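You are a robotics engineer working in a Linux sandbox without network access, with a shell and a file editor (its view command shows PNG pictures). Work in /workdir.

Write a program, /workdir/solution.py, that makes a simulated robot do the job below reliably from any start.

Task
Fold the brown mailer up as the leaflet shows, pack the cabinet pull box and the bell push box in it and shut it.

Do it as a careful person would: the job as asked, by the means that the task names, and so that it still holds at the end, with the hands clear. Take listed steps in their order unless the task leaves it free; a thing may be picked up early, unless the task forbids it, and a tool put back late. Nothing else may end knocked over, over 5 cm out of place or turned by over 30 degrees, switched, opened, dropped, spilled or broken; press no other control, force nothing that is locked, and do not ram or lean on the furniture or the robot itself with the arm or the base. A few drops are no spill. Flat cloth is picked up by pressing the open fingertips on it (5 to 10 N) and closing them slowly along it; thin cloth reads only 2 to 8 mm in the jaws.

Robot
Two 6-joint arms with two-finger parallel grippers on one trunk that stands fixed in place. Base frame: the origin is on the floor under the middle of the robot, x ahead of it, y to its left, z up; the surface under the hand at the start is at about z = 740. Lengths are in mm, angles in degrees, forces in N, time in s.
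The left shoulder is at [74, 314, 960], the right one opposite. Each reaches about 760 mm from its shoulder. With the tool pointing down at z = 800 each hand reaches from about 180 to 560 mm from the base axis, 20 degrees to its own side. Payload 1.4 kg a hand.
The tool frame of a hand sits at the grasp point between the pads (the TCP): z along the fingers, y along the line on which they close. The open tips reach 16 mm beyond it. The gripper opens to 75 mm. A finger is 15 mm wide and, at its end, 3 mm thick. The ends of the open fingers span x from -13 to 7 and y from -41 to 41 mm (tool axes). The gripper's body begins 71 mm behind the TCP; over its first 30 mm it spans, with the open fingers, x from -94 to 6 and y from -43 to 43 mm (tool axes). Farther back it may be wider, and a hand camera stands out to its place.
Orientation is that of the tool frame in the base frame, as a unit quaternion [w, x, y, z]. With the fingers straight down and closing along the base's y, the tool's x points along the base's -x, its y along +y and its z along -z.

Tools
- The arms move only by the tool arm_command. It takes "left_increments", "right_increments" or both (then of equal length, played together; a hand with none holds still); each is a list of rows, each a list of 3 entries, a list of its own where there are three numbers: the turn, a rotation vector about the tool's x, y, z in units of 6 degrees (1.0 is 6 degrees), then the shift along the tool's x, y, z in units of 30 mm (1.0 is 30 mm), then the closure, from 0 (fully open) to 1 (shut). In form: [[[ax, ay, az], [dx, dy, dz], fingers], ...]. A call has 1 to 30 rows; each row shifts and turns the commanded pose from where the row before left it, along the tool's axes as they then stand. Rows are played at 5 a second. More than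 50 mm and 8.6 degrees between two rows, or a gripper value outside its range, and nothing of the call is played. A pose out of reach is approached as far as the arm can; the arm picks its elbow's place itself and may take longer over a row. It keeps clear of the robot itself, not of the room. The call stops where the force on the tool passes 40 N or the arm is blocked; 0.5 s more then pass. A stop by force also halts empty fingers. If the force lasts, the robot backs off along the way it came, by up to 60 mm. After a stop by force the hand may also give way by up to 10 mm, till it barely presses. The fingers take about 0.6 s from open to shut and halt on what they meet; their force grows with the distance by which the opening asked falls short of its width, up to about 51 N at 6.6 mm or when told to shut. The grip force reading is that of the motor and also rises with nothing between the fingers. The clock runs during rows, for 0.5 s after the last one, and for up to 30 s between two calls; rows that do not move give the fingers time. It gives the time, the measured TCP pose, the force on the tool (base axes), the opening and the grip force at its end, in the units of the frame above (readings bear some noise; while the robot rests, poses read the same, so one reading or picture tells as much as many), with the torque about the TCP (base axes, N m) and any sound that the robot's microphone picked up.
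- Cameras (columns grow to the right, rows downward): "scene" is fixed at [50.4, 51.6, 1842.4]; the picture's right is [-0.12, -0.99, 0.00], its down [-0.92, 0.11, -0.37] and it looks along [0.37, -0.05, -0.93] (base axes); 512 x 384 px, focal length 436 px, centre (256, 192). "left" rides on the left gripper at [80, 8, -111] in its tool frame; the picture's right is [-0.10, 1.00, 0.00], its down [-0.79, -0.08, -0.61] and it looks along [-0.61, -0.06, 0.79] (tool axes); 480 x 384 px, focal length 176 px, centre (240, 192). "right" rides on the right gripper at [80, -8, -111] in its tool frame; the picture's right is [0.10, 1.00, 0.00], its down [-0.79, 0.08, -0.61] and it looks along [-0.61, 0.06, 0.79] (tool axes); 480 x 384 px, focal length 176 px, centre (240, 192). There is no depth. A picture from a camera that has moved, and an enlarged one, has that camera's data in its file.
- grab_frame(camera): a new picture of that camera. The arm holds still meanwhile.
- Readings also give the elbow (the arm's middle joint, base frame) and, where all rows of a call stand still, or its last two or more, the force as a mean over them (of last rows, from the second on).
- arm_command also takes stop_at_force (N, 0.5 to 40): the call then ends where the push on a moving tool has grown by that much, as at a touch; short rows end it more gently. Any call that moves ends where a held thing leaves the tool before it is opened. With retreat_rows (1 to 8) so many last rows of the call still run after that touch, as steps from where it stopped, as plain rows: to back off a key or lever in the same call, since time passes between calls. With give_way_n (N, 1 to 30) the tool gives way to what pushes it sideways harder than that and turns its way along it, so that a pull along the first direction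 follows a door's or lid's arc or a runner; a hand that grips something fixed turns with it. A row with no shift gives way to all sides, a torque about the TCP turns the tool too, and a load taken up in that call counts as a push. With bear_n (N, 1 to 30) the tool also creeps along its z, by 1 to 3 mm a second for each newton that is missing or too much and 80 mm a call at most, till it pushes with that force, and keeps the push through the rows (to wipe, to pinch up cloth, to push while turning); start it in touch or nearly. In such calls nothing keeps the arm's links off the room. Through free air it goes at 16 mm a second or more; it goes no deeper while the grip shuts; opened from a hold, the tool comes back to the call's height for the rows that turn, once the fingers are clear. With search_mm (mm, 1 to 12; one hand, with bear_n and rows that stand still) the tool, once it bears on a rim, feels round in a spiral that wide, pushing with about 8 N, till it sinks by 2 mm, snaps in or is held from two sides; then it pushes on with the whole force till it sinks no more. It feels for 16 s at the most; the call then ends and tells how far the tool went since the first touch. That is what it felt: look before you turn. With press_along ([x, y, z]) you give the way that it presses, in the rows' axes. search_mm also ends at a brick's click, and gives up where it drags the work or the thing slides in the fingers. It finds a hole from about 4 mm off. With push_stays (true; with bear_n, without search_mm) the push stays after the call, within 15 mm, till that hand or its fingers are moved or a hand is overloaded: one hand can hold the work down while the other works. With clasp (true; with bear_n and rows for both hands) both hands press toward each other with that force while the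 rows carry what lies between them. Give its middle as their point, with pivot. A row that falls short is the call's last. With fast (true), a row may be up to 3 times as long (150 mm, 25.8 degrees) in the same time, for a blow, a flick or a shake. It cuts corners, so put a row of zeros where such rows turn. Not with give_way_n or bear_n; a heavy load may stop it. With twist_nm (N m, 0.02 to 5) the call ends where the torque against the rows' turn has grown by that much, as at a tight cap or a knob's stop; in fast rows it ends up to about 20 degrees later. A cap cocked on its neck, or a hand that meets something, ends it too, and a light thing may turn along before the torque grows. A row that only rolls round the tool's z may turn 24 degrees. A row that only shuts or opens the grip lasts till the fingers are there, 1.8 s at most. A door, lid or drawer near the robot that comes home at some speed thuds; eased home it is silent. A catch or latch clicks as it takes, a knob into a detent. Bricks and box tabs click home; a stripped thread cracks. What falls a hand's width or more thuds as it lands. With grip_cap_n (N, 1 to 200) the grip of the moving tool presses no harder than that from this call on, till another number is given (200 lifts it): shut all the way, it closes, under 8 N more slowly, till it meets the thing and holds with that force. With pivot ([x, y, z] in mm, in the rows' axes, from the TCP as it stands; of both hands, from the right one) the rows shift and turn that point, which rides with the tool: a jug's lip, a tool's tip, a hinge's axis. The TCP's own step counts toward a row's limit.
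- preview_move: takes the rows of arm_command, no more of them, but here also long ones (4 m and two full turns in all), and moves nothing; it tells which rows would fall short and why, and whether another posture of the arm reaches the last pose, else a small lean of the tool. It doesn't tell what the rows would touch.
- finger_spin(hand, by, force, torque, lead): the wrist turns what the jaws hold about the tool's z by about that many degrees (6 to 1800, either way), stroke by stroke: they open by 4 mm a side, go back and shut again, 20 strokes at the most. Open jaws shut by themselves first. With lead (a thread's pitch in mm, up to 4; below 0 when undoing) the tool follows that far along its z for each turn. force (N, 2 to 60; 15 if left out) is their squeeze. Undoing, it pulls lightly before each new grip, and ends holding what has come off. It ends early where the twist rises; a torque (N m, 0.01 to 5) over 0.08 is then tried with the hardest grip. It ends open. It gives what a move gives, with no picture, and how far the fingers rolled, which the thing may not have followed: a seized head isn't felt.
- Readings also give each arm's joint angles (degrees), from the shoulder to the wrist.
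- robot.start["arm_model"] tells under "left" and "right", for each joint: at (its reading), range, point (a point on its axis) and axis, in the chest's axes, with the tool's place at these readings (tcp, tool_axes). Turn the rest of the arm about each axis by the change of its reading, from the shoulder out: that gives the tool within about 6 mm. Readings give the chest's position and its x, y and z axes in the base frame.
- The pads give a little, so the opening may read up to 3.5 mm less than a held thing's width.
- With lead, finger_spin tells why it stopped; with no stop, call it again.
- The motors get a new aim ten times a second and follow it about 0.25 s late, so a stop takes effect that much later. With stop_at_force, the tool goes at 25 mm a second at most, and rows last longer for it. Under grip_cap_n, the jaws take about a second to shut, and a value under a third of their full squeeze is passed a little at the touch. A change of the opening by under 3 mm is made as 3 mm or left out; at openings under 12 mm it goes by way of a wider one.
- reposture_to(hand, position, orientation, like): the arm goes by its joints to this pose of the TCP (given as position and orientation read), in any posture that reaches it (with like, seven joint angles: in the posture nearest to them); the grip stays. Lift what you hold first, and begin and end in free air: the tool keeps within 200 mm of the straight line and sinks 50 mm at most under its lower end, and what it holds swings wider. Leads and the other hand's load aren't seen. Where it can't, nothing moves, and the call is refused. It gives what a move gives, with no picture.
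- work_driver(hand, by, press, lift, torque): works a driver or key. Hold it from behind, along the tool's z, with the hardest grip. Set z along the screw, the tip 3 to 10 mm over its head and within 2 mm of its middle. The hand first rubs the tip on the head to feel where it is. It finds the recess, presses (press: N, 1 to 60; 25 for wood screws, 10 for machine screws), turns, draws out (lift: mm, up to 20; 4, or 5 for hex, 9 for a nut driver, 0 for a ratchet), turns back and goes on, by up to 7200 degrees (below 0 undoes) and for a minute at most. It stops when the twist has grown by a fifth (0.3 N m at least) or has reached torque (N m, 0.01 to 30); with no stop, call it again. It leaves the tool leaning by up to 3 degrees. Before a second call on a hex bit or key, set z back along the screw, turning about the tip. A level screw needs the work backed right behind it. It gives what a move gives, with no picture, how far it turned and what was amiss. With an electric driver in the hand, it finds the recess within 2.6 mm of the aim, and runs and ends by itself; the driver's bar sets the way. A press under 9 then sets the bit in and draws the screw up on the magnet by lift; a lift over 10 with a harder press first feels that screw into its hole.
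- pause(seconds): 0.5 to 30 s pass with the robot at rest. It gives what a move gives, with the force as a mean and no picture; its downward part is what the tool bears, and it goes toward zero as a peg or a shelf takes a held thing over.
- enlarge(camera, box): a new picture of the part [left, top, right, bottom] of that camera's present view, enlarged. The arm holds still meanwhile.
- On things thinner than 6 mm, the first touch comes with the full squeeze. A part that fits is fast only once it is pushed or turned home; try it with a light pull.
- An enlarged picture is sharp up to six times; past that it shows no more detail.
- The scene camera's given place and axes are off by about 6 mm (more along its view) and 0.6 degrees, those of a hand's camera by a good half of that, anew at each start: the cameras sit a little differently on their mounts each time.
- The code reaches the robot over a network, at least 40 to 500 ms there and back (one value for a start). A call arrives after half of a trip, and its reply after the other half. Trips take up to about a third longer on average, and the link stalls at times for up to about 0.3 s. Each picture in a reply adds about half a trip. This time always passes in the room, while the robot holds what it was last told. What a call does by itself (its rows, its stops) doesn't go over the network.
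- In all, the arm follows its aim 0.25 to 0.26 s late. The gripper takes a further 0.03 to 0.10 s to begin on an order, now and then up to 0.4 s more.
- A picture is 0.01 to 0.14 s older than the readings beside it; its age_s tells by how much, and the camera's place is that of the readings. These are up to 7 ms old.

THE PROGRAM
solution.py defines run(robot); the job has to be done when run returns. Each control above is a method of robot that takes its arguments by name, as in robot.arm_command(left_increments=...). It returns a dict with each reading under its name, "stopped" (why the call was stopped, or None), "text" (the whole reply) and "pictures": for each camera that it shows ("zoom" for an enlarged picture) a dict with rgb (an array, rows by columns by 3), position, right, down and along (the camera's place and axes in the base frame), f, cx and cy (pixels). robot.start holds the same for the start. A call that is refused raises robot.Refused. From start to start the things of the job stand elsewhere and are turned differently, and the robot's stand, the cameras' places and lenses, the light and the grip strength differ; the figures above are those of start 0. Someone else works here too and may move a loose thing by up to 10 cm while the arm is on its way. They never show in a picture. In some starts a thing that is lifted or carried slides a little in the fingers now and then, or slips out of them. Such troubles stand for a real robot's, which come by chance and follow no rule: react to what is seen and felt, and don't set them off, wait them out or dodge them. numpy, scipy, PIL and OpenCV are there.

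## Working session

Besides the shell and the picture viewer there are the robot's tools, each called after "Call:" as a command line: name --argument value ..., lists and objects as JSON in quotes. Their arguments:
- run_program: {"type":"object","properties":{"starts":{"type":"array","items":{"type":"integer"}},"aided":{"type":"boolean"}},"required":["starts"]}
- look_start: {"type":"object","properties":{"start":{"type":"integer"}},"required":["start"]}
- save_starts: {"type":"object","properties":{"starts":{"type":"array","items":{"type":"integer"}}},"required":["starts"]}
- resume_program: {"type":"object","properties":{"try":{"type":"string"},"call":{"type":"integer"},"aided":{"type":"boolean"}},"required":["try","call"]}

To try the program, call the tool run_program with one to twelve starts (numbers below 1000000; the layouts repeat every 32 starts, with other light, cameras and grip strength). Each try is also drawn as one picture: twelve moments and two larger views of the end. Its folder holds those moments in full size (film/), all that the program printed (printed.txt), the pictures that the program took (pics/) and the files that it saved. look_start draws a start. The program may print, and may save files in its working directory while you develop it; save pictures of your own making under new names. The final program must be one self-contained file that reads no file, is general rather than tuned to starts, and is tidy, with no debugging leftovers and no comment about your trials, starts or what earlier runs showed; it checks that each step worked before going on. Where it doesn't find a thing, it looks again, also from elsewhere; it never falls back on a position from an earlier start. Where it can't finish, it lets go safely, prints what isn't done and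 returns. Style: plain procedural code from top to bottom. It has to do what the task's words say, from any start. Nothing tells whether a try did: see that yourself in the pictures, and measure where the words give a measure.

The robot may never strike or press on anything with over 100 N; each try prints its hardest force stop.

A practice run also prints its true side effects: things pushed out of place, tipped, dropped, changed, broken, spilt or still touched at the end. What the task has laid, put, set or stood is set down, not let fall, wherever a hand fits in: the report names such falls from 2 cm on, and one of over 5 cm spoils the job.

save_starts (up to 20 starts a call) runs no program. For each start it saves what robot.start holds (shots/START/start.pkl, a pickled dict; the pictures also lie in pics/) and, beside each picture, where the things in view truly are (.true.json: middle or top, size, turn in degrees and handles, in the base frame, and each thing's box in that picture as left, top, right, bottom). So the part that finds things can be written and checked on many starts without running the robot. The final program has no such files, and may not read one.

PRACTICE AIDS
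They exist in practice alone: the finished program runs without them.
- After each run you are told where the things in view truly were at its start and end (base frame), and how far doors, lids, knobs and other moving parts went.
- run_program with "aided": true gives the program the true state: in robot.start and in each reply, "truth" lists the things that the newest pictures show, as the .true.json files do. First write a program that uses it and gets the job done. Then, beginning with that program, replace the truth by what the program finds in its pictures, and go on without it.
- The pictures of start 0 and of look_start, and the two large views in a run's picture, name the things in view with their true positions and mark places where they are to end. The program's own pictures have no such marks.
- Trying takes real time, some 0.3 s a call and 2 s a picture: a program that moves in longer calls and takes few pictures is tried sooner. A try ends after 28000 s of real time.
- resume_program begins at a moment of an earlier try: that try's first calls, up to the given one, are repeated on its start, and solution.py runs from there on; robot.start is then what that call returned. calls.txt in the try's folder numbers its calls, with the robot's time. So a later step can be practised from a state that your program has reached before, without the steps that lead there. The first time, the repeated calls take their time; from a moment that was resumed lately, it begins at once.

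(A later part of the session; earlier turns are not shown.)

```bash
cd /workdir && ls && ls dev runs
```

```text
__pycache__
b.sh
dev
dry.py
film.py
p.sh
pics
rect.py
runs
sheet.py
shots
solution.py
start0
t.py
tab.py
dev:
arm.py
base.py
cal11.pkl
cal15.pkl
cal27.pkl
calstudy.py
dbg.py
e1.py
e2.py
e3.py
e4.py
e5.py
flatfit.py
fric.py
lib.py
model.py
motion.py

runs:
002_start1
004_start15
005_start15
006_start15
007_start11
007_start15
007_start27
008_start11
009_start11
010_start11
011_start11
012_start11
013_start11
014_start11
015_start11
```

```bash
cd /workdir && cat dev/base.py dev/model.py dev/arm.py dev/dbg.py dev/e4.py
```

```text
import numpy as np
import cv2
from scipy.ndimage import map_coordinates
from scipy.optimize import least_squares
from scipy.spatial.transform import Rotation

HANDS = ('left', 'right')
SIDE = {'left': -1, 'right': 1}          # sign of X in the mailer frame
OTHER = {'left': 'right', 'right': 'left'}
UP = np.array([0.0, 0.0, 1.0])


# ---------------------------------------------------------------- geometry
def unit(v):
    v = np.asarray(v, float)
    return v / np.linalg.norm(v)


def pose(R, p):
    T = np.eye(4)
    T[:3, :3], T[:3, 3] = R, p
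    return T


def inv(T):
    return pose(T[:3, :3].T, -T[:3, :3].T @ T[:3, 3])


def rot(axis, degrees):
    x, y, z = unit(axis)
    K = np.array([[0, -z, y], [z, 0, -x], [-y, x, 0]])
    a = np.radians(degrees)
    return np.eye(3) + np.sin(a) * K + (1 - np.cos(a)) * K @ K


def rotvec(R):
    return np.degrees(Rotation.from_matrix(R).as_rotvec())


def twist(d):
    """Pose from a shift (mm) and a rotation vector (degrees)."""
    return pose(Rotation.from_rotvec(np.radians(d[3:])).as_matrix(), d[:3])


def shifted(T, v):
    return pose(T[:3, :3], T[:3, 3] + v)


def axes(z, x=None, y=None):
    """Orientation with the given z, and x or y as near as can be to the one given."""
    z = unit(z)
    if x is not None:
        y = np.cross(z, x)
    x = unit(np.cross(y, z))
    return np.column_stack([x, np.cross(z, x), z])


def between(A, B, s):
    turn = Rotation.from_rotvec(np.radians(rotvec(A[:3, :3].T @ B[:3, :3])) * s).as_matrix()
    return pose(A[:3, :3] @ turn, A[:3, 3] + s * (B[:3, 3] - A[:3, 3]))


def apart(A, B):
    return np.linalg.norm(B[:3, 3] - A[:3, 3]), np.linalg.norm(rotvec(A[:3, :3].T @ B[:3, :3]))

# ---------------------------------------------------------------- the mailer's shape
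# Mailer frame: origin in the middle of the floor (mid thickness), X along its length,
# Y toward the lid, Z up.  Outlines are given for the flat blank.
CARD = 3.0
HALF_X, HALF_Y, WALL = 98.2, 61.5, 66.8


def mirrored(points, sx=1, sy=1):
    return [(sx * x, sy * y) for x, y in points]


def make_panels():
    """name -> (parent, point on the hinge, hinge axis, outline); positive angles fold up."""
    ear = [(94.9, 64.2), (148, 64.6), (151.6, 68), (151.6, 110), (126.7, 123.8), (94.9, 125.8)]
    wing = [(87.1, 130.2), (100, 133.5), (113, 141), (129, 158), (144.2, 181.3), (144.2, 220.2), (87.1, 240.5)]
    corner = [(59.1 + 23 * np.cos(a), 284.8 + 23 * np.sin(a)) for a in np.radians([0, 22, 45, 68, 90])]
    notch = [(10.5 * np.cos(a), -127.7 + 10.5 * np.sin(a)) for a in np.radians([180, 135, 90, 45, 0])]
    flap = [(82.1, 247.6)] + corner
    panels = {
        'floor': (None, (0, 0), (1, 0), [(-HALF_X, -HALF_Y), (HALF_X, -HALF_Y), (HALF_X, HALF_Y), (-HALF_X, HALF_Y)]),
        'front': ('floor', (0, -HALF_Y), (-1, 0), [(-94.9, -127.7)] + notch + [(94.9, -127.7), (94.9, -HALF_Y), (-94.9, -HALF_Y)]),
        'back': ('floor', (0, HALF_Y), (1, 0), [(-94.9, HALF_Y), (94.9, HALF_Y), (94.9, 128.3), (-94.9, 128.3)]),
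        'lid': ('back', (0, 128.3), (1, 0), [(-87.1, 128.3), (87.1, 128.3), (87.1, 247.6), (-87.1, 247.6)]),
        'flap': ('lid', (0, 247.6), (1, 0), flap + mirrored(flap, -1)[::-1]),
    }
    for side, s in (('left', -1), ('right', 1)):
        for name, parent, x, outline in (
                ('front ear', 'front', 94.9, mirrored(ear, 1, -1)[::-1]),
                ('back ear', 'back', 94.9, ear),
                ('wing', 'lid', 87.1, wing),
                ('outer', 'floor', HALF_X, [(HALF_X, -62.3), (165.2, -62.3), (165.2, 62.3), (HALF_X, 62.3)]),
                ('top', side + ' outer', 165.2, [(165.2, -59), (172, -58.7), (172, 58.7), (165.2, 59)]),
                ('inner', side + ' top', 172, [(172, -58.7), (235.8, -55.5), (235.8, 55.5), (172, 58.7)])):
            panels[side + ' ' + name] = (parent, (s * x, 0), (0, -s), mirrored(outline, s)[::s])
    return {k: (p, np.array([*at, 0.0]), np.array([*ax, 0.0]), np.array(o, float)) for k, (p, at, ax, o) in panels.items()}


PANELS = make_panels()
HINGES = [k for k in PANELS if k != 'floor']
SLOTS = [np.array([(x - 2.4, y - 12.8), (x - 2.4, y + 12.8), (x + 2.4, y + 12.8), (x + 2.4, y - 12.8)])
         for x in (-91.2, 91.2) for y in (-32.1, 32.1)]


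def panel_frames(angles):
    """Pose of each panel in the mailer frame; it maps flat coordinates to folded ones."""
    frames = {'floor': np.eye(4)}
    for name in HINGES:
        parent, at, axis, _ = PANELS[name]
        R = rot(axis, angles.get(name, 0.0))
        frames[name] = frames[parent] @ pose(R, at - R @ at)
    return frames


def inside(outline, xy):
    x, y = xy[..., 0, None], xy[..., 1, None]
    a, b = outline, np.roll(outline, -1, 0)
    crosses = (a[:, 1] > y) != (b[:, 1] > y)
    at = a[:, 0] + (y - a[:, 1]) * (b[:, 0] - a[:, 0]) / (b[:, 1] - a[:, 1] + 1e-12)
    return (crosses & (x < at)).sum(-1) % 2 == 1


def make_rim(spacing=5.0):
    """Points along all cut edges: panel number, flat place, outward normal."""
    names = list(PANELS)
    rim = []
    for k, name in enumerate(names):
        for outline in [PANELS[name][3]] + (SLOTS if name == 'floor' else []):
            for a, b in zip(outline, np.roll(outline, -1, 0)):
                length = np.linalg.norm(b - a)
                if length < 7:
                    continue
                n = max(1, int(length / spacing))
                t = (b - a) / length
                for s in (np.arange(n) + 0.5) / n:
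                    rim.append([k, *(a + s * (b - a)), 0, t[1], -t[0], 0])
    rim = np.array(rim)
    covered = lambda d: np.any([inside(PANELS[n][3], rim[:, 1:3] + d * rim[:, 4:6]) for n in names], 0)
    in_slot = np.any([inside(s, rim[:, 1:3] + 0.5 * rim[:, 4:6]) for s in SLOTS], 0)
    keep = ~covered(0.5) | in_slot
    return rim[keep, 0].astype(int), rim[keep, 1:4], rim[keep, 4:7], (covered(4.0) & ~in_slot)[keep]


RIM_PANEL, RIM_AT, RIM_OUT, RIM_SLIT = make_rim()


def camera_pose(pic):
    R = np.column_stack([pic['right'], pic['down'], pic['along']])
    return pose(Rotation.from_matrix(R).as_matrix(), pic['position'])


def apply(T, points):
    return np.asarray(points, float) @ T[:3, :3].T + T[:3, 3]


def to_pixels(pic, q):
    """Camera coordinates -> array column and row."""
    return q[..., :2] / np.maximum(q[..., 2:], 1.0) * pic['f'] + [pic['cx'] - 0.5, pic['cy'] - 0.5]


# ---------------------------------------------------------------- arms
JOINTS = [0, 1, 3, 4, 5, 6]                       # the third listed joint is a dummy
LAG = np.array([0.3, 1.0, 0.8, 0.65, 0.7, 0.6])   # degrees by which friction keeps a joint behind
STIFF = np.radians([80, 80, 80, 10, 10, 10]) * 1000   # N mm per degree
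BACKLASH = np.array([0, 0, 0, 0.24, 0.17, 0.15])
robot = None
last = {}                                         # newest readings
arms = {}


def forward(hand, q):
    """Tool pose, joint axes and joint points for the joint angles q."""
    arm = arms[hand]
    T, ax, pt = np.eye(4), [], []
    for a, p, turn in zip(arm['axis'], arm['point'], q - arm['at']):
        ax.append(T[:3, :3] @ a)
        pt.append(T[:3, :3] @ p + T[:3, 3])
        R = rot(a, turn)
        T = T @ pose(R, p - R @ p)
    return T @ arm['tool'], np.array(ax), np.array(pt)


def inverse(hand, T, q, limits=True):
    """Joint angles near q for the tool pose T, and by how much (mm) they miss it."""
    q = np.array(q, float)
    low, high = arms[hand]['range'].T
    for _ in range(40):
        P, ax, pt = forward(hand, q)
        e = np.r_[T[:3, 3] - P[:3, 3], 2.6 * rotvec(T[:3, :3] @ P[:3, :3].T)]
        if np.linalg.norm(e) < 0.02:
            break
        J = np.vstack([np.cross(ax, P[:3, 3] - pt).T, 149 * ax.T])
        step = np.degrees(np.linalg.solve(J.T @ J + 20 * np.eye(6), J.T @ e))
        q += step * min(1, 25 / np.abs(step).max())
        if limits:
            q = np.clip(q, low, high)
    return q, np.linalg.norm(e)


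def read_pose(hand):
    w, x, y, z = last[hand + '_orientation']
    return pose(Rotation.from_quat([x, y, z, w]).as_matrix(), last[hand + '_position'])


def read_joints(hand):
    return inverse(hand, read_pose(hand), np.array(last[hand + '_joint angles'])[JOINTS], False)[0]


def joint_error(hand, q, offset=None):
    """True minus read joint angles: the zero offsets, and the play taken up by the hand's weight."""
    T, ax, pt = forward(hand, q)
    weight = np.cross(T[:3, :3] @ [-35, 0, -90] + T[:3, 3] - pt, [0, 0, -0.007])
    play = BACKLASH * np.tanh((weight * ax).sum(1) / 0.1)
    return (arms[hand]['offset'] if offset is None else offset) + play


def tool_pose(hand):
    """Where the tool truly is."""
    q = read_joints(hand)
    return forward(hand, q + joint_error(hand, q))[0]


def connect(the_robot):
    global robot
    robot = the_robot
    last.update(robot.start)
    chest = np.array(last['chest position'])
    for hand in HANDS:
        m = robot.start['arm_model'][hand]
        arms[hand] = {k: np.array(m[k], float)[JOINTS] for k in ('axis', 'point', 'at', 'range')}
        arm = arms[hand]
        arm['axis'] /= np.linalg.norm(arm['axis'], axis=1, keepdims=True)
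        arm['point'] += chest
        arm['tool'] = pose(Rotation.from_matrix(np.array(m['tool_axes']).T).as_matrix(), m['tcp'] + chest)
        arm.update(offset=np.zeros(6), mount=np.zeros(6), grip=0.0, trim=np.zeros(6), way=np.zeros(6),
                   lean=np.zeros(6), push=np.zeros(3), tip=TIP)
        arm['sent'] = read_pose(hand)
        arm['q'] = read_joints(hand)


def aim(hand):
    """The true pose that the hand was last sent to."""
    q = arms[hand]['q']
    return forward(hand, q + joint_error(hand, q))[0]


def row_to(hand, q):
    """The row that takes the hand to the read joint angles q, leading each joint by its friction."""
    arm = arms[hand]
    T, ax, pt = forward(hand, q)
    lean = np.cross(ax, apply(T, arm['tip']) - pt) @ arm['push'] / STIFF
    arm['way'] = np.clip(arm['way'] + (q + lean - arm['q'] - arm['lean']) / 0.25, -1, 1)
    arm.update(q=q, lean=lean)
    T = forward(hand, q + lean + LAG * arm['way'] + arm['trim'])[0]
    D = inv(arm['sent']) @ T
    arm['sent'] = T
    return [(rotvec(D[:3, :3]) / 6).tolist(), (D[:3, 3] / 30).tolist(), float(arm['grip'])]


def send(rows, **options):
    count = len(next(iter(rows.values())))
    for i in range(0, count, 30):
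        reply = robot.arm_command(**{h + '_increments': r[i:i + 30] for h, r in rows.items()}, **options)
        last.update(reply)
        remarks(reply)
        if last['stopped']:
            print('stopped:', last['stopped'])
            for hand in rows:
                arms[hand].update(sent=read_pose(hand), q=read_joints(hand), trim=np.zeros(6), way=np.zeros(6),
                                  lean=np.zeros(6), push=np.zeros(3))
            return False
    return True


def move(paths, step=30.0, turn=6.0, grip=None, rest=0, push=None, **options):
    """Takes hands along true poses (hand -> pose or list of poses), in rows of at most step mm."""
    paths = {h: [p] if isinstance(p, np.ndarray) else list(p) for h, p in paths.items()}
    rows = {h: [] for h in paths}
    now = {h: aim(h) for h in paths}
    if grip is not None:
        for h in paths:
            arms[h]['grip'] = grip
    for goals in zip(*paths.values()):
        gaps = np.array([apart(now[h], T) for h, T in zip(paths, goals)]).max(0)
        more = {h: (push or {}).get(h, arms[h]['push']) - arms[h]['push'] for h in paths}
        n = max(1, int(np.ceil(max(gaps[0] / step, gaps[1] / turn, max(map(np.linalg.norm, more.values())) / 3))))
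        for h, T in zip(paths, goals):
            for k in range(1, n + 1):
                arms[h]['push'] = arms[h]['push'] + more[h] / n
                error = joint_error(h, arms[h]['q'])
                q, miss = inverse(h, between(now[h], T, k / n), arms[h]['q'] + error)
                if miss > 2 and k == n:
                    print('out of reach', h, T[:3, 3].round(), round(miss), q.round())
                rows[h].append(row_to(h, q - joint_error(h, q - error)))
            now[h] = T
    for h in paths:
        rows[h] += [row_to(h, arms[h]['q']) for _ in range(rest)]
    return send(rows, **options)


def settle(*hands, within=1.0, tries=4):
    """Trims the command till the hands have truly got to where they were sent."""
    for _ in range(tries):
        rows = {}
        for hand in hands:
            arm = arms[hand]
            if apart(aim(hand), tool_pose(hand))[0] > within:
                miss = arm['q'] - read_joints(hand)
                off = np.abs(miss) > 0.12
                back = off & (np.sign(miss) * arm['way'] < 0.9)
                arm['way'] = np.where(off, np.sign(miss), arm['way'])
                arm['trim'] = np.clip(arm['trim'] + np.where(off & ~back, miss, 0), -1.5, 1.5)
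                rows[hand] = [row_to(hand, arm['q']) for _ in range(2)]
        if not rows:
            break
        send(rows)


TIP = np.array([1.5, 0.0, 15.0])                 # end of the shut fingers, tool frame


def tip_at(M, point, z, x=None, y=None, tip=TIP):
    """Tool pose with its tip at a point of the frame M, with axes given in that frame."""
    R = axes(z, x, y)
    return M @ pose(R, np.asarray(point, float) - R @ tip)


def posture(hand, T):
    """Joint angles for the tool pose T from the arm's nominal measures, and the degrees left to the nearest limit."""
    s = SIDE[hand]
    wrist = T[:3, :3] @ [-44.3, 0, -166] + T[:3, 3] - [60, -300 * s, 960]
    yaw = np.degrees(np.arctan2(wrist[1], wrist[0]))
    R = rot(UP, -yaw) @ T[:3, :3]
    pitch = np.degrees(np.arctan2(R[0, 2], R[2, 2]))
    pitch += 360 * (pitch < -60)
    out = np.hypot(*wrist[:2]) - 20 - 74 * np.sin(np.radians(pitch))
    up = wrist[2] - 74 * np.cos(np.radians(pitch))
    span = np.hypot(out, up)
    bend = np.arccos(np.clip((span ** 2 - 264 ** 2 - 252.3 ** 2) / (2 * 264 * 252.3), -1, 1))
    shoulder = np.degrees(np.arctan2(out, up) - np.arctan2(252.3 * np.sin(bend), 264 + 252.3 * np.cos(bend)))
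    elbow = np.degrees(bend) + 13.76
    q = np.array([s * yaw, shoulder, elbow, pitch - shoulder - elbow,
                  90 - s * np.degrees(np.arcsin(R[1, 2])), s * np.degrees(np.arctan2(R[1, 0], R[1, 1]))])
    low, high = arms[hand]['range'].T
    return q, min((q - low).min(), (high - q).min(), (512 - span) / 2)


def swing(goals, grip=None, rest=0):
    """Takes hands to true poses in free air, by their joints."""
    ends = {}
    for hand, T in goals.items():
        q = inverse(hand, T, posture(hand, T)[0])[0]
        ends[hand] = (arms[hand]['q'], q - joint_error(hand, q))
        if grip is not None:
            arms[hand]['grip'] = grip
    n = 1
    for hand, (a, b) in ends.items():
        poses = [forward(hand, a + s * (b - a))[0] for s in np.linspace(0, 1, 9)]
        gaps = np.array([apart(A, B) for A, B in zip(poses, poses[1:])]).max(0) * 8
        n = max(n, int(np.ceil(max(gaps[0] / 32, gaps[1] / 5.5))))
    shares = list(np.arange(1, n + 1) / n) + [1] * rest
    return send({hand: [row_to(hand, a + s * (b - a)) for s in shares] for hand, (a, b) in ends.items()})


# ---------------------------------------------------------------- development aids
import pickle
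np.set_printoptions(precision=1, suppress=True, linewidth=200)
LOG = []
KEY = {'wall top': 'top', 'outer wall': 'outer', 'inner wall': 'inner', 'lid wing': 'wing', 'front wall': 'front', 'back wall': 'back', 'tuck flap': 'flap'}
def short(n):
    n = n.replace('brown mailer ', '')
    for a, b in KEY.items(): n = n.replace(a, b)
    return n
def true_angles(tr=None):
    return {short(t['name']): t['now'] for t in (tr or last.get('truth') or []) if 'now' in t}
def true_mailer(tr=None):
    m = [t for t in (tr or last.get('truth') or []) if t['name'] == 'brown mailer']
    return '%d,%d,%d,%d,%d' % (*m[0]['centre'], m[0]['yaw'], m[0]['tilt']) if m else ''
def tstr():
    ab = lambda k: ''.join(w[0] for w in k.split()).upper() if ' ' in k else k
    return str(true_mailer()) + ' ' + ' '.join(f'{ab(k)}={v:.0f}' for k, v in sorted(true_angles().items()) if abs(v) > 0.9)
def snap(cam, box=None):
    r = robot.enlarge(camera=cam, box=[int(b) for b in box]) if box is not None else robot.grab_frame(camera=cam)
    p = r['pictures']['zoom' if box is not None else cam]
    if 'truth' in r: last['truth'] = r['truth']
    LOG.append(dict(cam=cam, box=box, pic=p, state={k: v for k, v in last.items() if k not in ('pictures', 'text')}, arms={h: dict(a) for h, a in arms.items()}))
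    return p
def save():
    pickle.dump(dict(log=LOG, start=robot.start), open('log.pkl', 'wb'))
def show(h, tag='', M=None, tip=(1.5, 0, 15)):
    T = tool_pose(h); A = aim(h); Mi = inv(M) if M is not None else np.eye(4)
    want = apply(Mi @ A, tip); tip = apply(Mi @ T, tip)
    print(f"{tag} {h[0]} tip={tip} err={tip - want} F={np.array(last[h + '_ft_force'])} g={last[h + '_finger_gap']:.0f} {tstr()}")
CAL = {11: {'left': ([0.09, -0.19, 0.83, -2.05, -0.25, -0.52], [1.57, -2.47, 4.52, 0.07, 0.19, 0.09]),
            'right': ([-0.27, -0.35, 0.76, -0.64, -0.58, -0.74], [2.95, 3.29, -3.96, -0.2, 0.03, -0.13])}}
def use_cal(n):
    for h in HANDS:
        arms[h]['offset'] = np.array(CAL[n][h][0]); arms[h]['mount'] = np.array(CAL[n][h][1])
FLATC = {'front': (0, -94.7), 'back': (0, 95.2), 'lid': (0, 188.2), 'flap': (0, 278)}
for _s, _k in (('left', -1), ('right', 1)):
    FLATC.update({_s + ' ' + n: (_k * x, y) for n, x, y in (('front ear', 122.5, -93.7), ('back ear', 122.5, 93.7), ('outer', 132, 0), ('top', 168.9, 0), ('inner', 205.1, 0), ('wing', 112, 189))})
KNOWN = {}
def true_M(tr=None):
    tr = tr or last['truth']; KNOWN.update(true_angles(tr)); F = panel_frames(KNOWN)
    m = [t for t in tr if t['name'] == 'brown mailer'][0]
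    A = [[0, 0, 0]]; B = [m['centre']]
    for t in tr:
        n = short(t['name'])
        if n in FLATC:
            A.append(apply(F[n], [*FLATC[n], 0])); B.append(t['centre'])
    A = np.array(A, float); B = np.array(B, float)
    f = lambda x: np.r_[(apply(pose(rot(UP, x[2]), [x[0], x[1], 741.5]), A) - B)[:, :2].ravel(), (x[2] - m['yaw']) * 1.0]
    x = least_squares(f, [*m['centre'][:2], m['yaw']], loss='soft_l1').x
    return pose(rot(UP, x[2]), [x[0], x[1], 741.5])

def remarks(reply):
    for line in reply['text'].split('\n'):
        if not line.startswith(('t:', 'left_', 'right_', 'chest', 'truth')) and 'joints allow' not in line and line.strip():
            print('  >>', line[:300])
def preview(h, T):
    D = inv(arms[h]['sent']) @ T
    r = robot.preview_move(**{h + '_increments': [[(rotvec(D[:3, :3]) / 6).tolist(), (D[:3, 3] / 30).tolist(), 0.0]]})
    return r['text']
def run(r):
    connect(r); use_cal(11)
    down=axes([0,0,-1],x=[-1,0,0])
    swing({h:pose(down,[250,-SIDE[h]*400,950]) for h in HANDS})
    snap('scene')
    M=true_M(); V=lambda *v: M[:3,:3]@v
    FT=[1.5,37.5,15]; arms['right']['tip']=FT
    L=lambda z: tip_at(M,[20,25,z],[0.7,-0.1,-1],x=[-1,0,0])
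    R=lambda Y,Z: tip_at(M,[45,Y,Z],[0,np.tan(np.radians(al)),-1],x=[1,0,0],tip=FT)
    arms['left']['grip']=1; al=15
    swing({'left':L(60),'right':R(-134,60)})
    move({'left':L(10)},step=15,rest=2); settle('left')
    move({'left':L(3)},step=3); move({'left':L(3)},push={'left':V(0,0,-20)})
    for al,N,step,pre in ((15,6,3,-3),):
        M=true_M()
        move({'right':R(-134,12)},step=15,rest=1); settle('right')
        move({'right':R(-131,0)},step=4)
        move({'right':R(-131,0)},push={'right':V(0,0,pre)})
        move({'right':R(-127.7,0)},push={'right':V(0,N,pre)},rest=1); show('right',f'al{al} N{N} st{step}',M,FT)
        move({'right':R(-127,11)},push={'right':V(0,N,0)},step=step); show('right','   11',M,FT)
        if true_angles()['front']>3:
            move({'right':R(-123,24)},step=step); show('right','   24',M,FT)
        move({'right':R(-123,24)},push={'right':V(0,0,0)}); move({'right':R(-140,24)},step=10,rest=1); print('   free',tstr())
        if true_angles()['front']>3: break
    swing({'left':pose(down,[250,400,950])})
    move({'right':pose(down,[330,-100,900])})
    for nm,R0 in (('cam front',axes([0,0,-1],x=[0,-1,0])),('cam back',down)):
        for z in (760,800,860,920,1000):
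            print(nm,z,preview('right',pose(R0,[100,-100,z]))[:150])
```

```bash
cd /workdir && cat b.sh p.sh dry.py sheet.py film.py dev/lib.py; ls start0/pics shots/11 shots/11/pics; cat shots/11/pics/*scene.true.json | head -c 5000
```

```text
#!/bin/bash
cd /workdir/dev; cat base.py model.py arm.py dbg.py "$@" > ../solution.py; python3 -m py_compile ../solution.py
#!/bin/bash
cat $(ls -d /workdir/runs/${1}* | tail -1)/printed.txt
# kinematic dry run of solution.py: dry.py START
import sys,pickle,runpy,numpy as np,os,json,glob
from scipy.spatial.transform import Rotation as R
st=pickle.load(open(f'/workdir/shots/{sys.argv[1]}/start.pkl','rb'))
st['truth']=json.load(open(f'/workdir/shots/{sys.argv[1]}/pics/000_scene.true.json'))['things']
os.makedirs('/tmp/dry',exist_ok=True); os.chdir('/tmp/dry')
G=runpy.run_path('/workdir/solution.py'); g=G['run'].__globals__
class Robot:
    class Refused(Exception): pass
    start=st
    def __init__(s):
        s.s={k:v for k,v in st.items() if k not in('pictures','arm_model')}; s.T={}; s.n=0
        for h in('left','right'):
            w,x,y,z=st[h+'_orientation']; s.T[h]=g['pose'](R.from_quat([x,y,z,w]).as_matrix(),st[h+'_position'])
    def arm_command(s,**k):
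        for h in('left','right'):
            rows=k.get(h+'_increments')
            if not rows: continue
            assert len(rows)<=30
            for a,d,f in rows:
                assert np.linalg.norm(a)*6<=8.6 and np.linalg.norm(d)*30<=50 and 0<=f<=1,(a,d,f)
                s.T[h]=s.T[h]@g['twist'](np.r_[np.array(d)*30,np.array(a)*6])
            q=g['arms'][h]['q']; T=g['forward'](h,q)[0]
            x,y,z,w=R.from_matrix(T[:3,:3]).as_quat(); s.s[h+'_orientation']=[w,x,y,z]; s.s[h+'_position']=list(T[:3,3]); s.s[h+'_joint angles']=list(np.insert(q,2,0)); s.s[h+'_finger_gap']=75*(1-f); n=len(rows)
        s.s['t']=round(s.s['t']+n*.2+.7,1); return dict(s.s,pictures={})
    def preview_move(s,**k): return dict(text="")
    def pause(s,seconds): s.s['t']+=seconds; return dict(s.s)
    def grab_frame(s,camera): return dict(pictures=st['pictures'])
    def enlarge(s,camera,box): return dict(pictures={'zoom':st['pictures'][camera]})
r=Robot(); G['run'](r); print('dry ok, t=',r.s['t'])
import sys,glob,numpy as np,cv2
# usage: sheet.py run|last cols [scale] [ids or a:b]
d=sorted(glob.glob('/workdir/runs/*'))[-1] if sys.argv[1]=='last' else sorted(glob.glob(f'/workdir/runs/{sys.argv[1]}*'))[-1]
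c=int(sys.argv[2]); sc=float(sys.argv[3]) if len(sys.argv)>3 else 1
fs=[f for f in sorted(glob.glob(d+'/pics/*.png'),key=lambda f:int(f.split('/')[-1].split('_')[0])) if '/000_' not in f]
sel=sys.argv[4:]
if sel and sel[0].isalpha():
    fs=[f for f in fs if sel[0] in f.split('/')[-1]]; sel=sel[1:]
if sel:
    if ':' in sel[0]: fs=eval('fs['+sel[0]+']')
    else: fs=[f for f in fs if str(int(f.split('/')[-1].split('_')[0])) in sel]
ims=[]
for f in fs:
    im=cv2.imread(f); t=np.zeros((384,512,3),np.uint8); t[:im.shape[0],:im.shape[1]]=im[:384,:512]
    t=cv2.resize(t,None,fx=sc,fy=sc,interpolation=cv2.INTER_AREA)
    cv2.putText(t,f.split('/')[-1][:-4],(2,14),0,0.5,(0,255,255),1); ims.append(t)
while len(ims)%c: ims.append(ims[0]*0)
cv2.imwrite('/workdir/pics/s.png',np.vstack([np.hstack(ims[i:i+c]) for i in range(0,len(ims),c)]))
print(d,len(fs))
import sys,glob,numpy as np,cv2
# film.py run cols scale x0 y0 x1 y1 [idx...]
d=sorted(glob.glob('/workdir/runs/'+('' if sys.argv[1]=='last' else sys.argv[1])+'*'))[-1]
c=int(sys.argv[2]); sc=float(sys.argv[3]); x0,y0,x1,y1=map(int,sys.argv[4:8])
fs=sorted(glob.glob(d+'/film/*.png'))
if sys.argv[8:]: fs=[fs[int(i)] for i in sys.argv[8:]]
ims=[]
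for f in fs:
    t=cv2.resize(cv2.imread(f)[y0:y1,x0:x1],None,fx=sc,fy=sc,interpolation=cv2.INTER_CUBIC); t=(255*(t/255.)**.75).astype('u1')
    cv2.putText(t,f.split('/')[-1][:-4],(2,14),0,0.5,(0,255,255),1); ims.append(t)
while len(ims)%c: ims.append(ims[0]*0)
cv2.imwrite('/workdir/pics/s.png',np.vstack([np.hstack(ims[i:i+c]) for i in range(0,len(ims),c)])); print(cv2.imread(fs[0]).shape)
import glob,sys,os
for _f in ('base','model','arm','dbg'): exec(open(f'/workdir/dev/{_f}.py').read())
def load(n=''):
    return pickle.load(open(sorted(glob.glob(f'/workdir/runs/{n}*'))[-1]+'/log.pkl','rb'))
shots/11:
pics
start.pkl

shots/11/pics:
000_left.json
000_left.png
000_left.true.json
000_right.json
000_right.png
000_right.true.json
000_scene.json
000_scene.png
000_scene.true.json

start0/pics:
000_left.json
000_left.png
000_right.json
000_right.png
000_scene.json
000_scene.png
{"time_s": 0.0, "things": [{"name": "brown mailer", "centre": [369.0, 14.0, 741.0], "size": [196.0, 123.0, 3.0], "yaw": -94.0, "tilt": 0, "foot_top_z": [740.0, 743.0], "box": [174, 174, 247, 231]}, {"name": "cabinet pull box", "centre": [390.0, 347.0, 750.0], "size": [140.0, 45.0, 21.0], "yaw": -19.0, "tilt": 0, "foot_top_z": [740.0, 761.0], "box": [80, 161, 121, 199]}, {"name": "brown mailer inside", "top": [373.0, 13.0, 743.0], "size": [152.0, 96.0], "yaw": -94.0}, {"name": "bell push box", "centre": [494.0, -270.0, 750.0], "size": [90.0, 50.0, 20.0], "yaw": 17.0, "tilt": 0, "foot_top_z": [740.0, 760.0], "box": [309, 161, 332, 194]}, {"name": "brown mailer left front ear", "centre": [284.0, 142.0, 741.0], "handles": [[289.0, 164.0, 741.0]], "moves": "turns", "axis": [1.0, -0.07, 0.0], "pivot": [280.0, 115.0, 741.0], "now": -0.0, "shut_open": [90.0, 0.0], "box": [150, 210, 175, 235]}, {"name": "brown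 mailer left outer wall", "centre": [378.0, 145.0, 741.0], "moves": "turns", "axis": [1.0, -0.07, 0.0], "pivot": [376.0, 112.0, 741.0], "now": 0.0, "shut_open": [90.0, 0.0], "box": [151, 169, 187, 214]}, {"name": "brown mailer left wall top", "centre": [380.0, 182.0, 741.0], "moves": "turns", "axis": [1.0, -0.07, 0.0], "pivot": [380.0, 179.0, 741.0], "now": 0.0, "shut_open": [90.0, 0.0], "box": [149, 182, 160, 207]}, {"name": "brown mailer front wall", "centre": [275.0, 20.0, 741.0], "moves": "turns", "axis": [0.07, 1.0, 0.0], "pivot": [308.0, 18.0, 741.0], "now": 0.0, "shut_open": [90.0, 0.0], "box": [168, 214, 241, 253]}, {"name": "brown mailer left inner wall", "centre": [383.0, 218.0, 741.0], "handles": [[384.0, 244.0, 741.0]], "moves": "turns", "axis": [1.0, -0.07, 0.0], "pivot": [381.0, 185.0, 741.0], "now": 0.0, "shut_open": [90.0, 0.0], "box": [128, 181, 158, 206]}, {"name": "brown mailer right front ear", "centre": [267.0, -102.0, 741.0], "handles": [[270.0, -124.0, 741.0]], "moves": "turns", "axis": [-1.0, 0.07, 0.0], "pivot": [267.0, -75.0, 741.0], "now": -0.0, "shut_open": [90.0, 0.0], "box": [235, 231, 260, 255]}, {"name": "brown mailer left back ear", "centre": [471.0, 130.0, 741.0], "handles": [[468.0, 152.0, 741.0]], "moves": "turns", "axis": [1.0, -0.07, 0.0], "pivot": [471.0, 102.0, 741.0], "now": 0.0, "shut_open": [90.0, 0.0], "box": [170, 153, 194, 173]}, {"name": "brown mailer right outer wall", "centre": [360.0, -118.0, 741.0], "moves": "turns", "axis": [-1.0, 0.07, 0.0], "pivot": [363.0, -84.0, 741.0], "now": 0.0, "shut_open": [90.0, 0.0], "box": [242, 210, 268, 237]}, {"name": "brown mailer right wall top", "centre": [358.0, -155.0, 741.0], "moves": "turns", "axis": [-1.0, 0.07, 0.0], "pivot": [358.0, -151.0, 741.0], "now": 0.0, "shut_open": [90.0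, 0.0]}, {"name": "brown mailer back wall", "centre": [464.0, 7.0, 741.0], "moves": "turns", "axis": [-0.07, -1.0, 0.0], "pivot": [430.0, 10.0, 741.0], "now": -0.0, "shut_open": [90.0, 0.0], "box": [188, 154, 211, 179]}, {"name": "brown mailer right inner wall", "centre": [355.0, -191.0, 741.0], "handles": [[354.0, -216.0, 741.0]], "moves": "turns", "axis": [-1.0, 0.07, 0.0], "pivot": [358.0, -158.0, 741.0], "now": 0.0, "shut_open": [90.0, 0.0], "box": [268, 199, 300, 237]}, {"name": "brown mailer right back ear", "centre": [454.0, -115.0, 741.0], "handles": [[449.0, -136.0, 741.0]], "moves": "turns", "axis": [-1.0, 0.07, 0.0], "pivot": [458.0, -87.0, 741.0], "now": 0.0, "shut_open": [90.0, 0.0], "box": [267, 172, 276, 184]}]}
```

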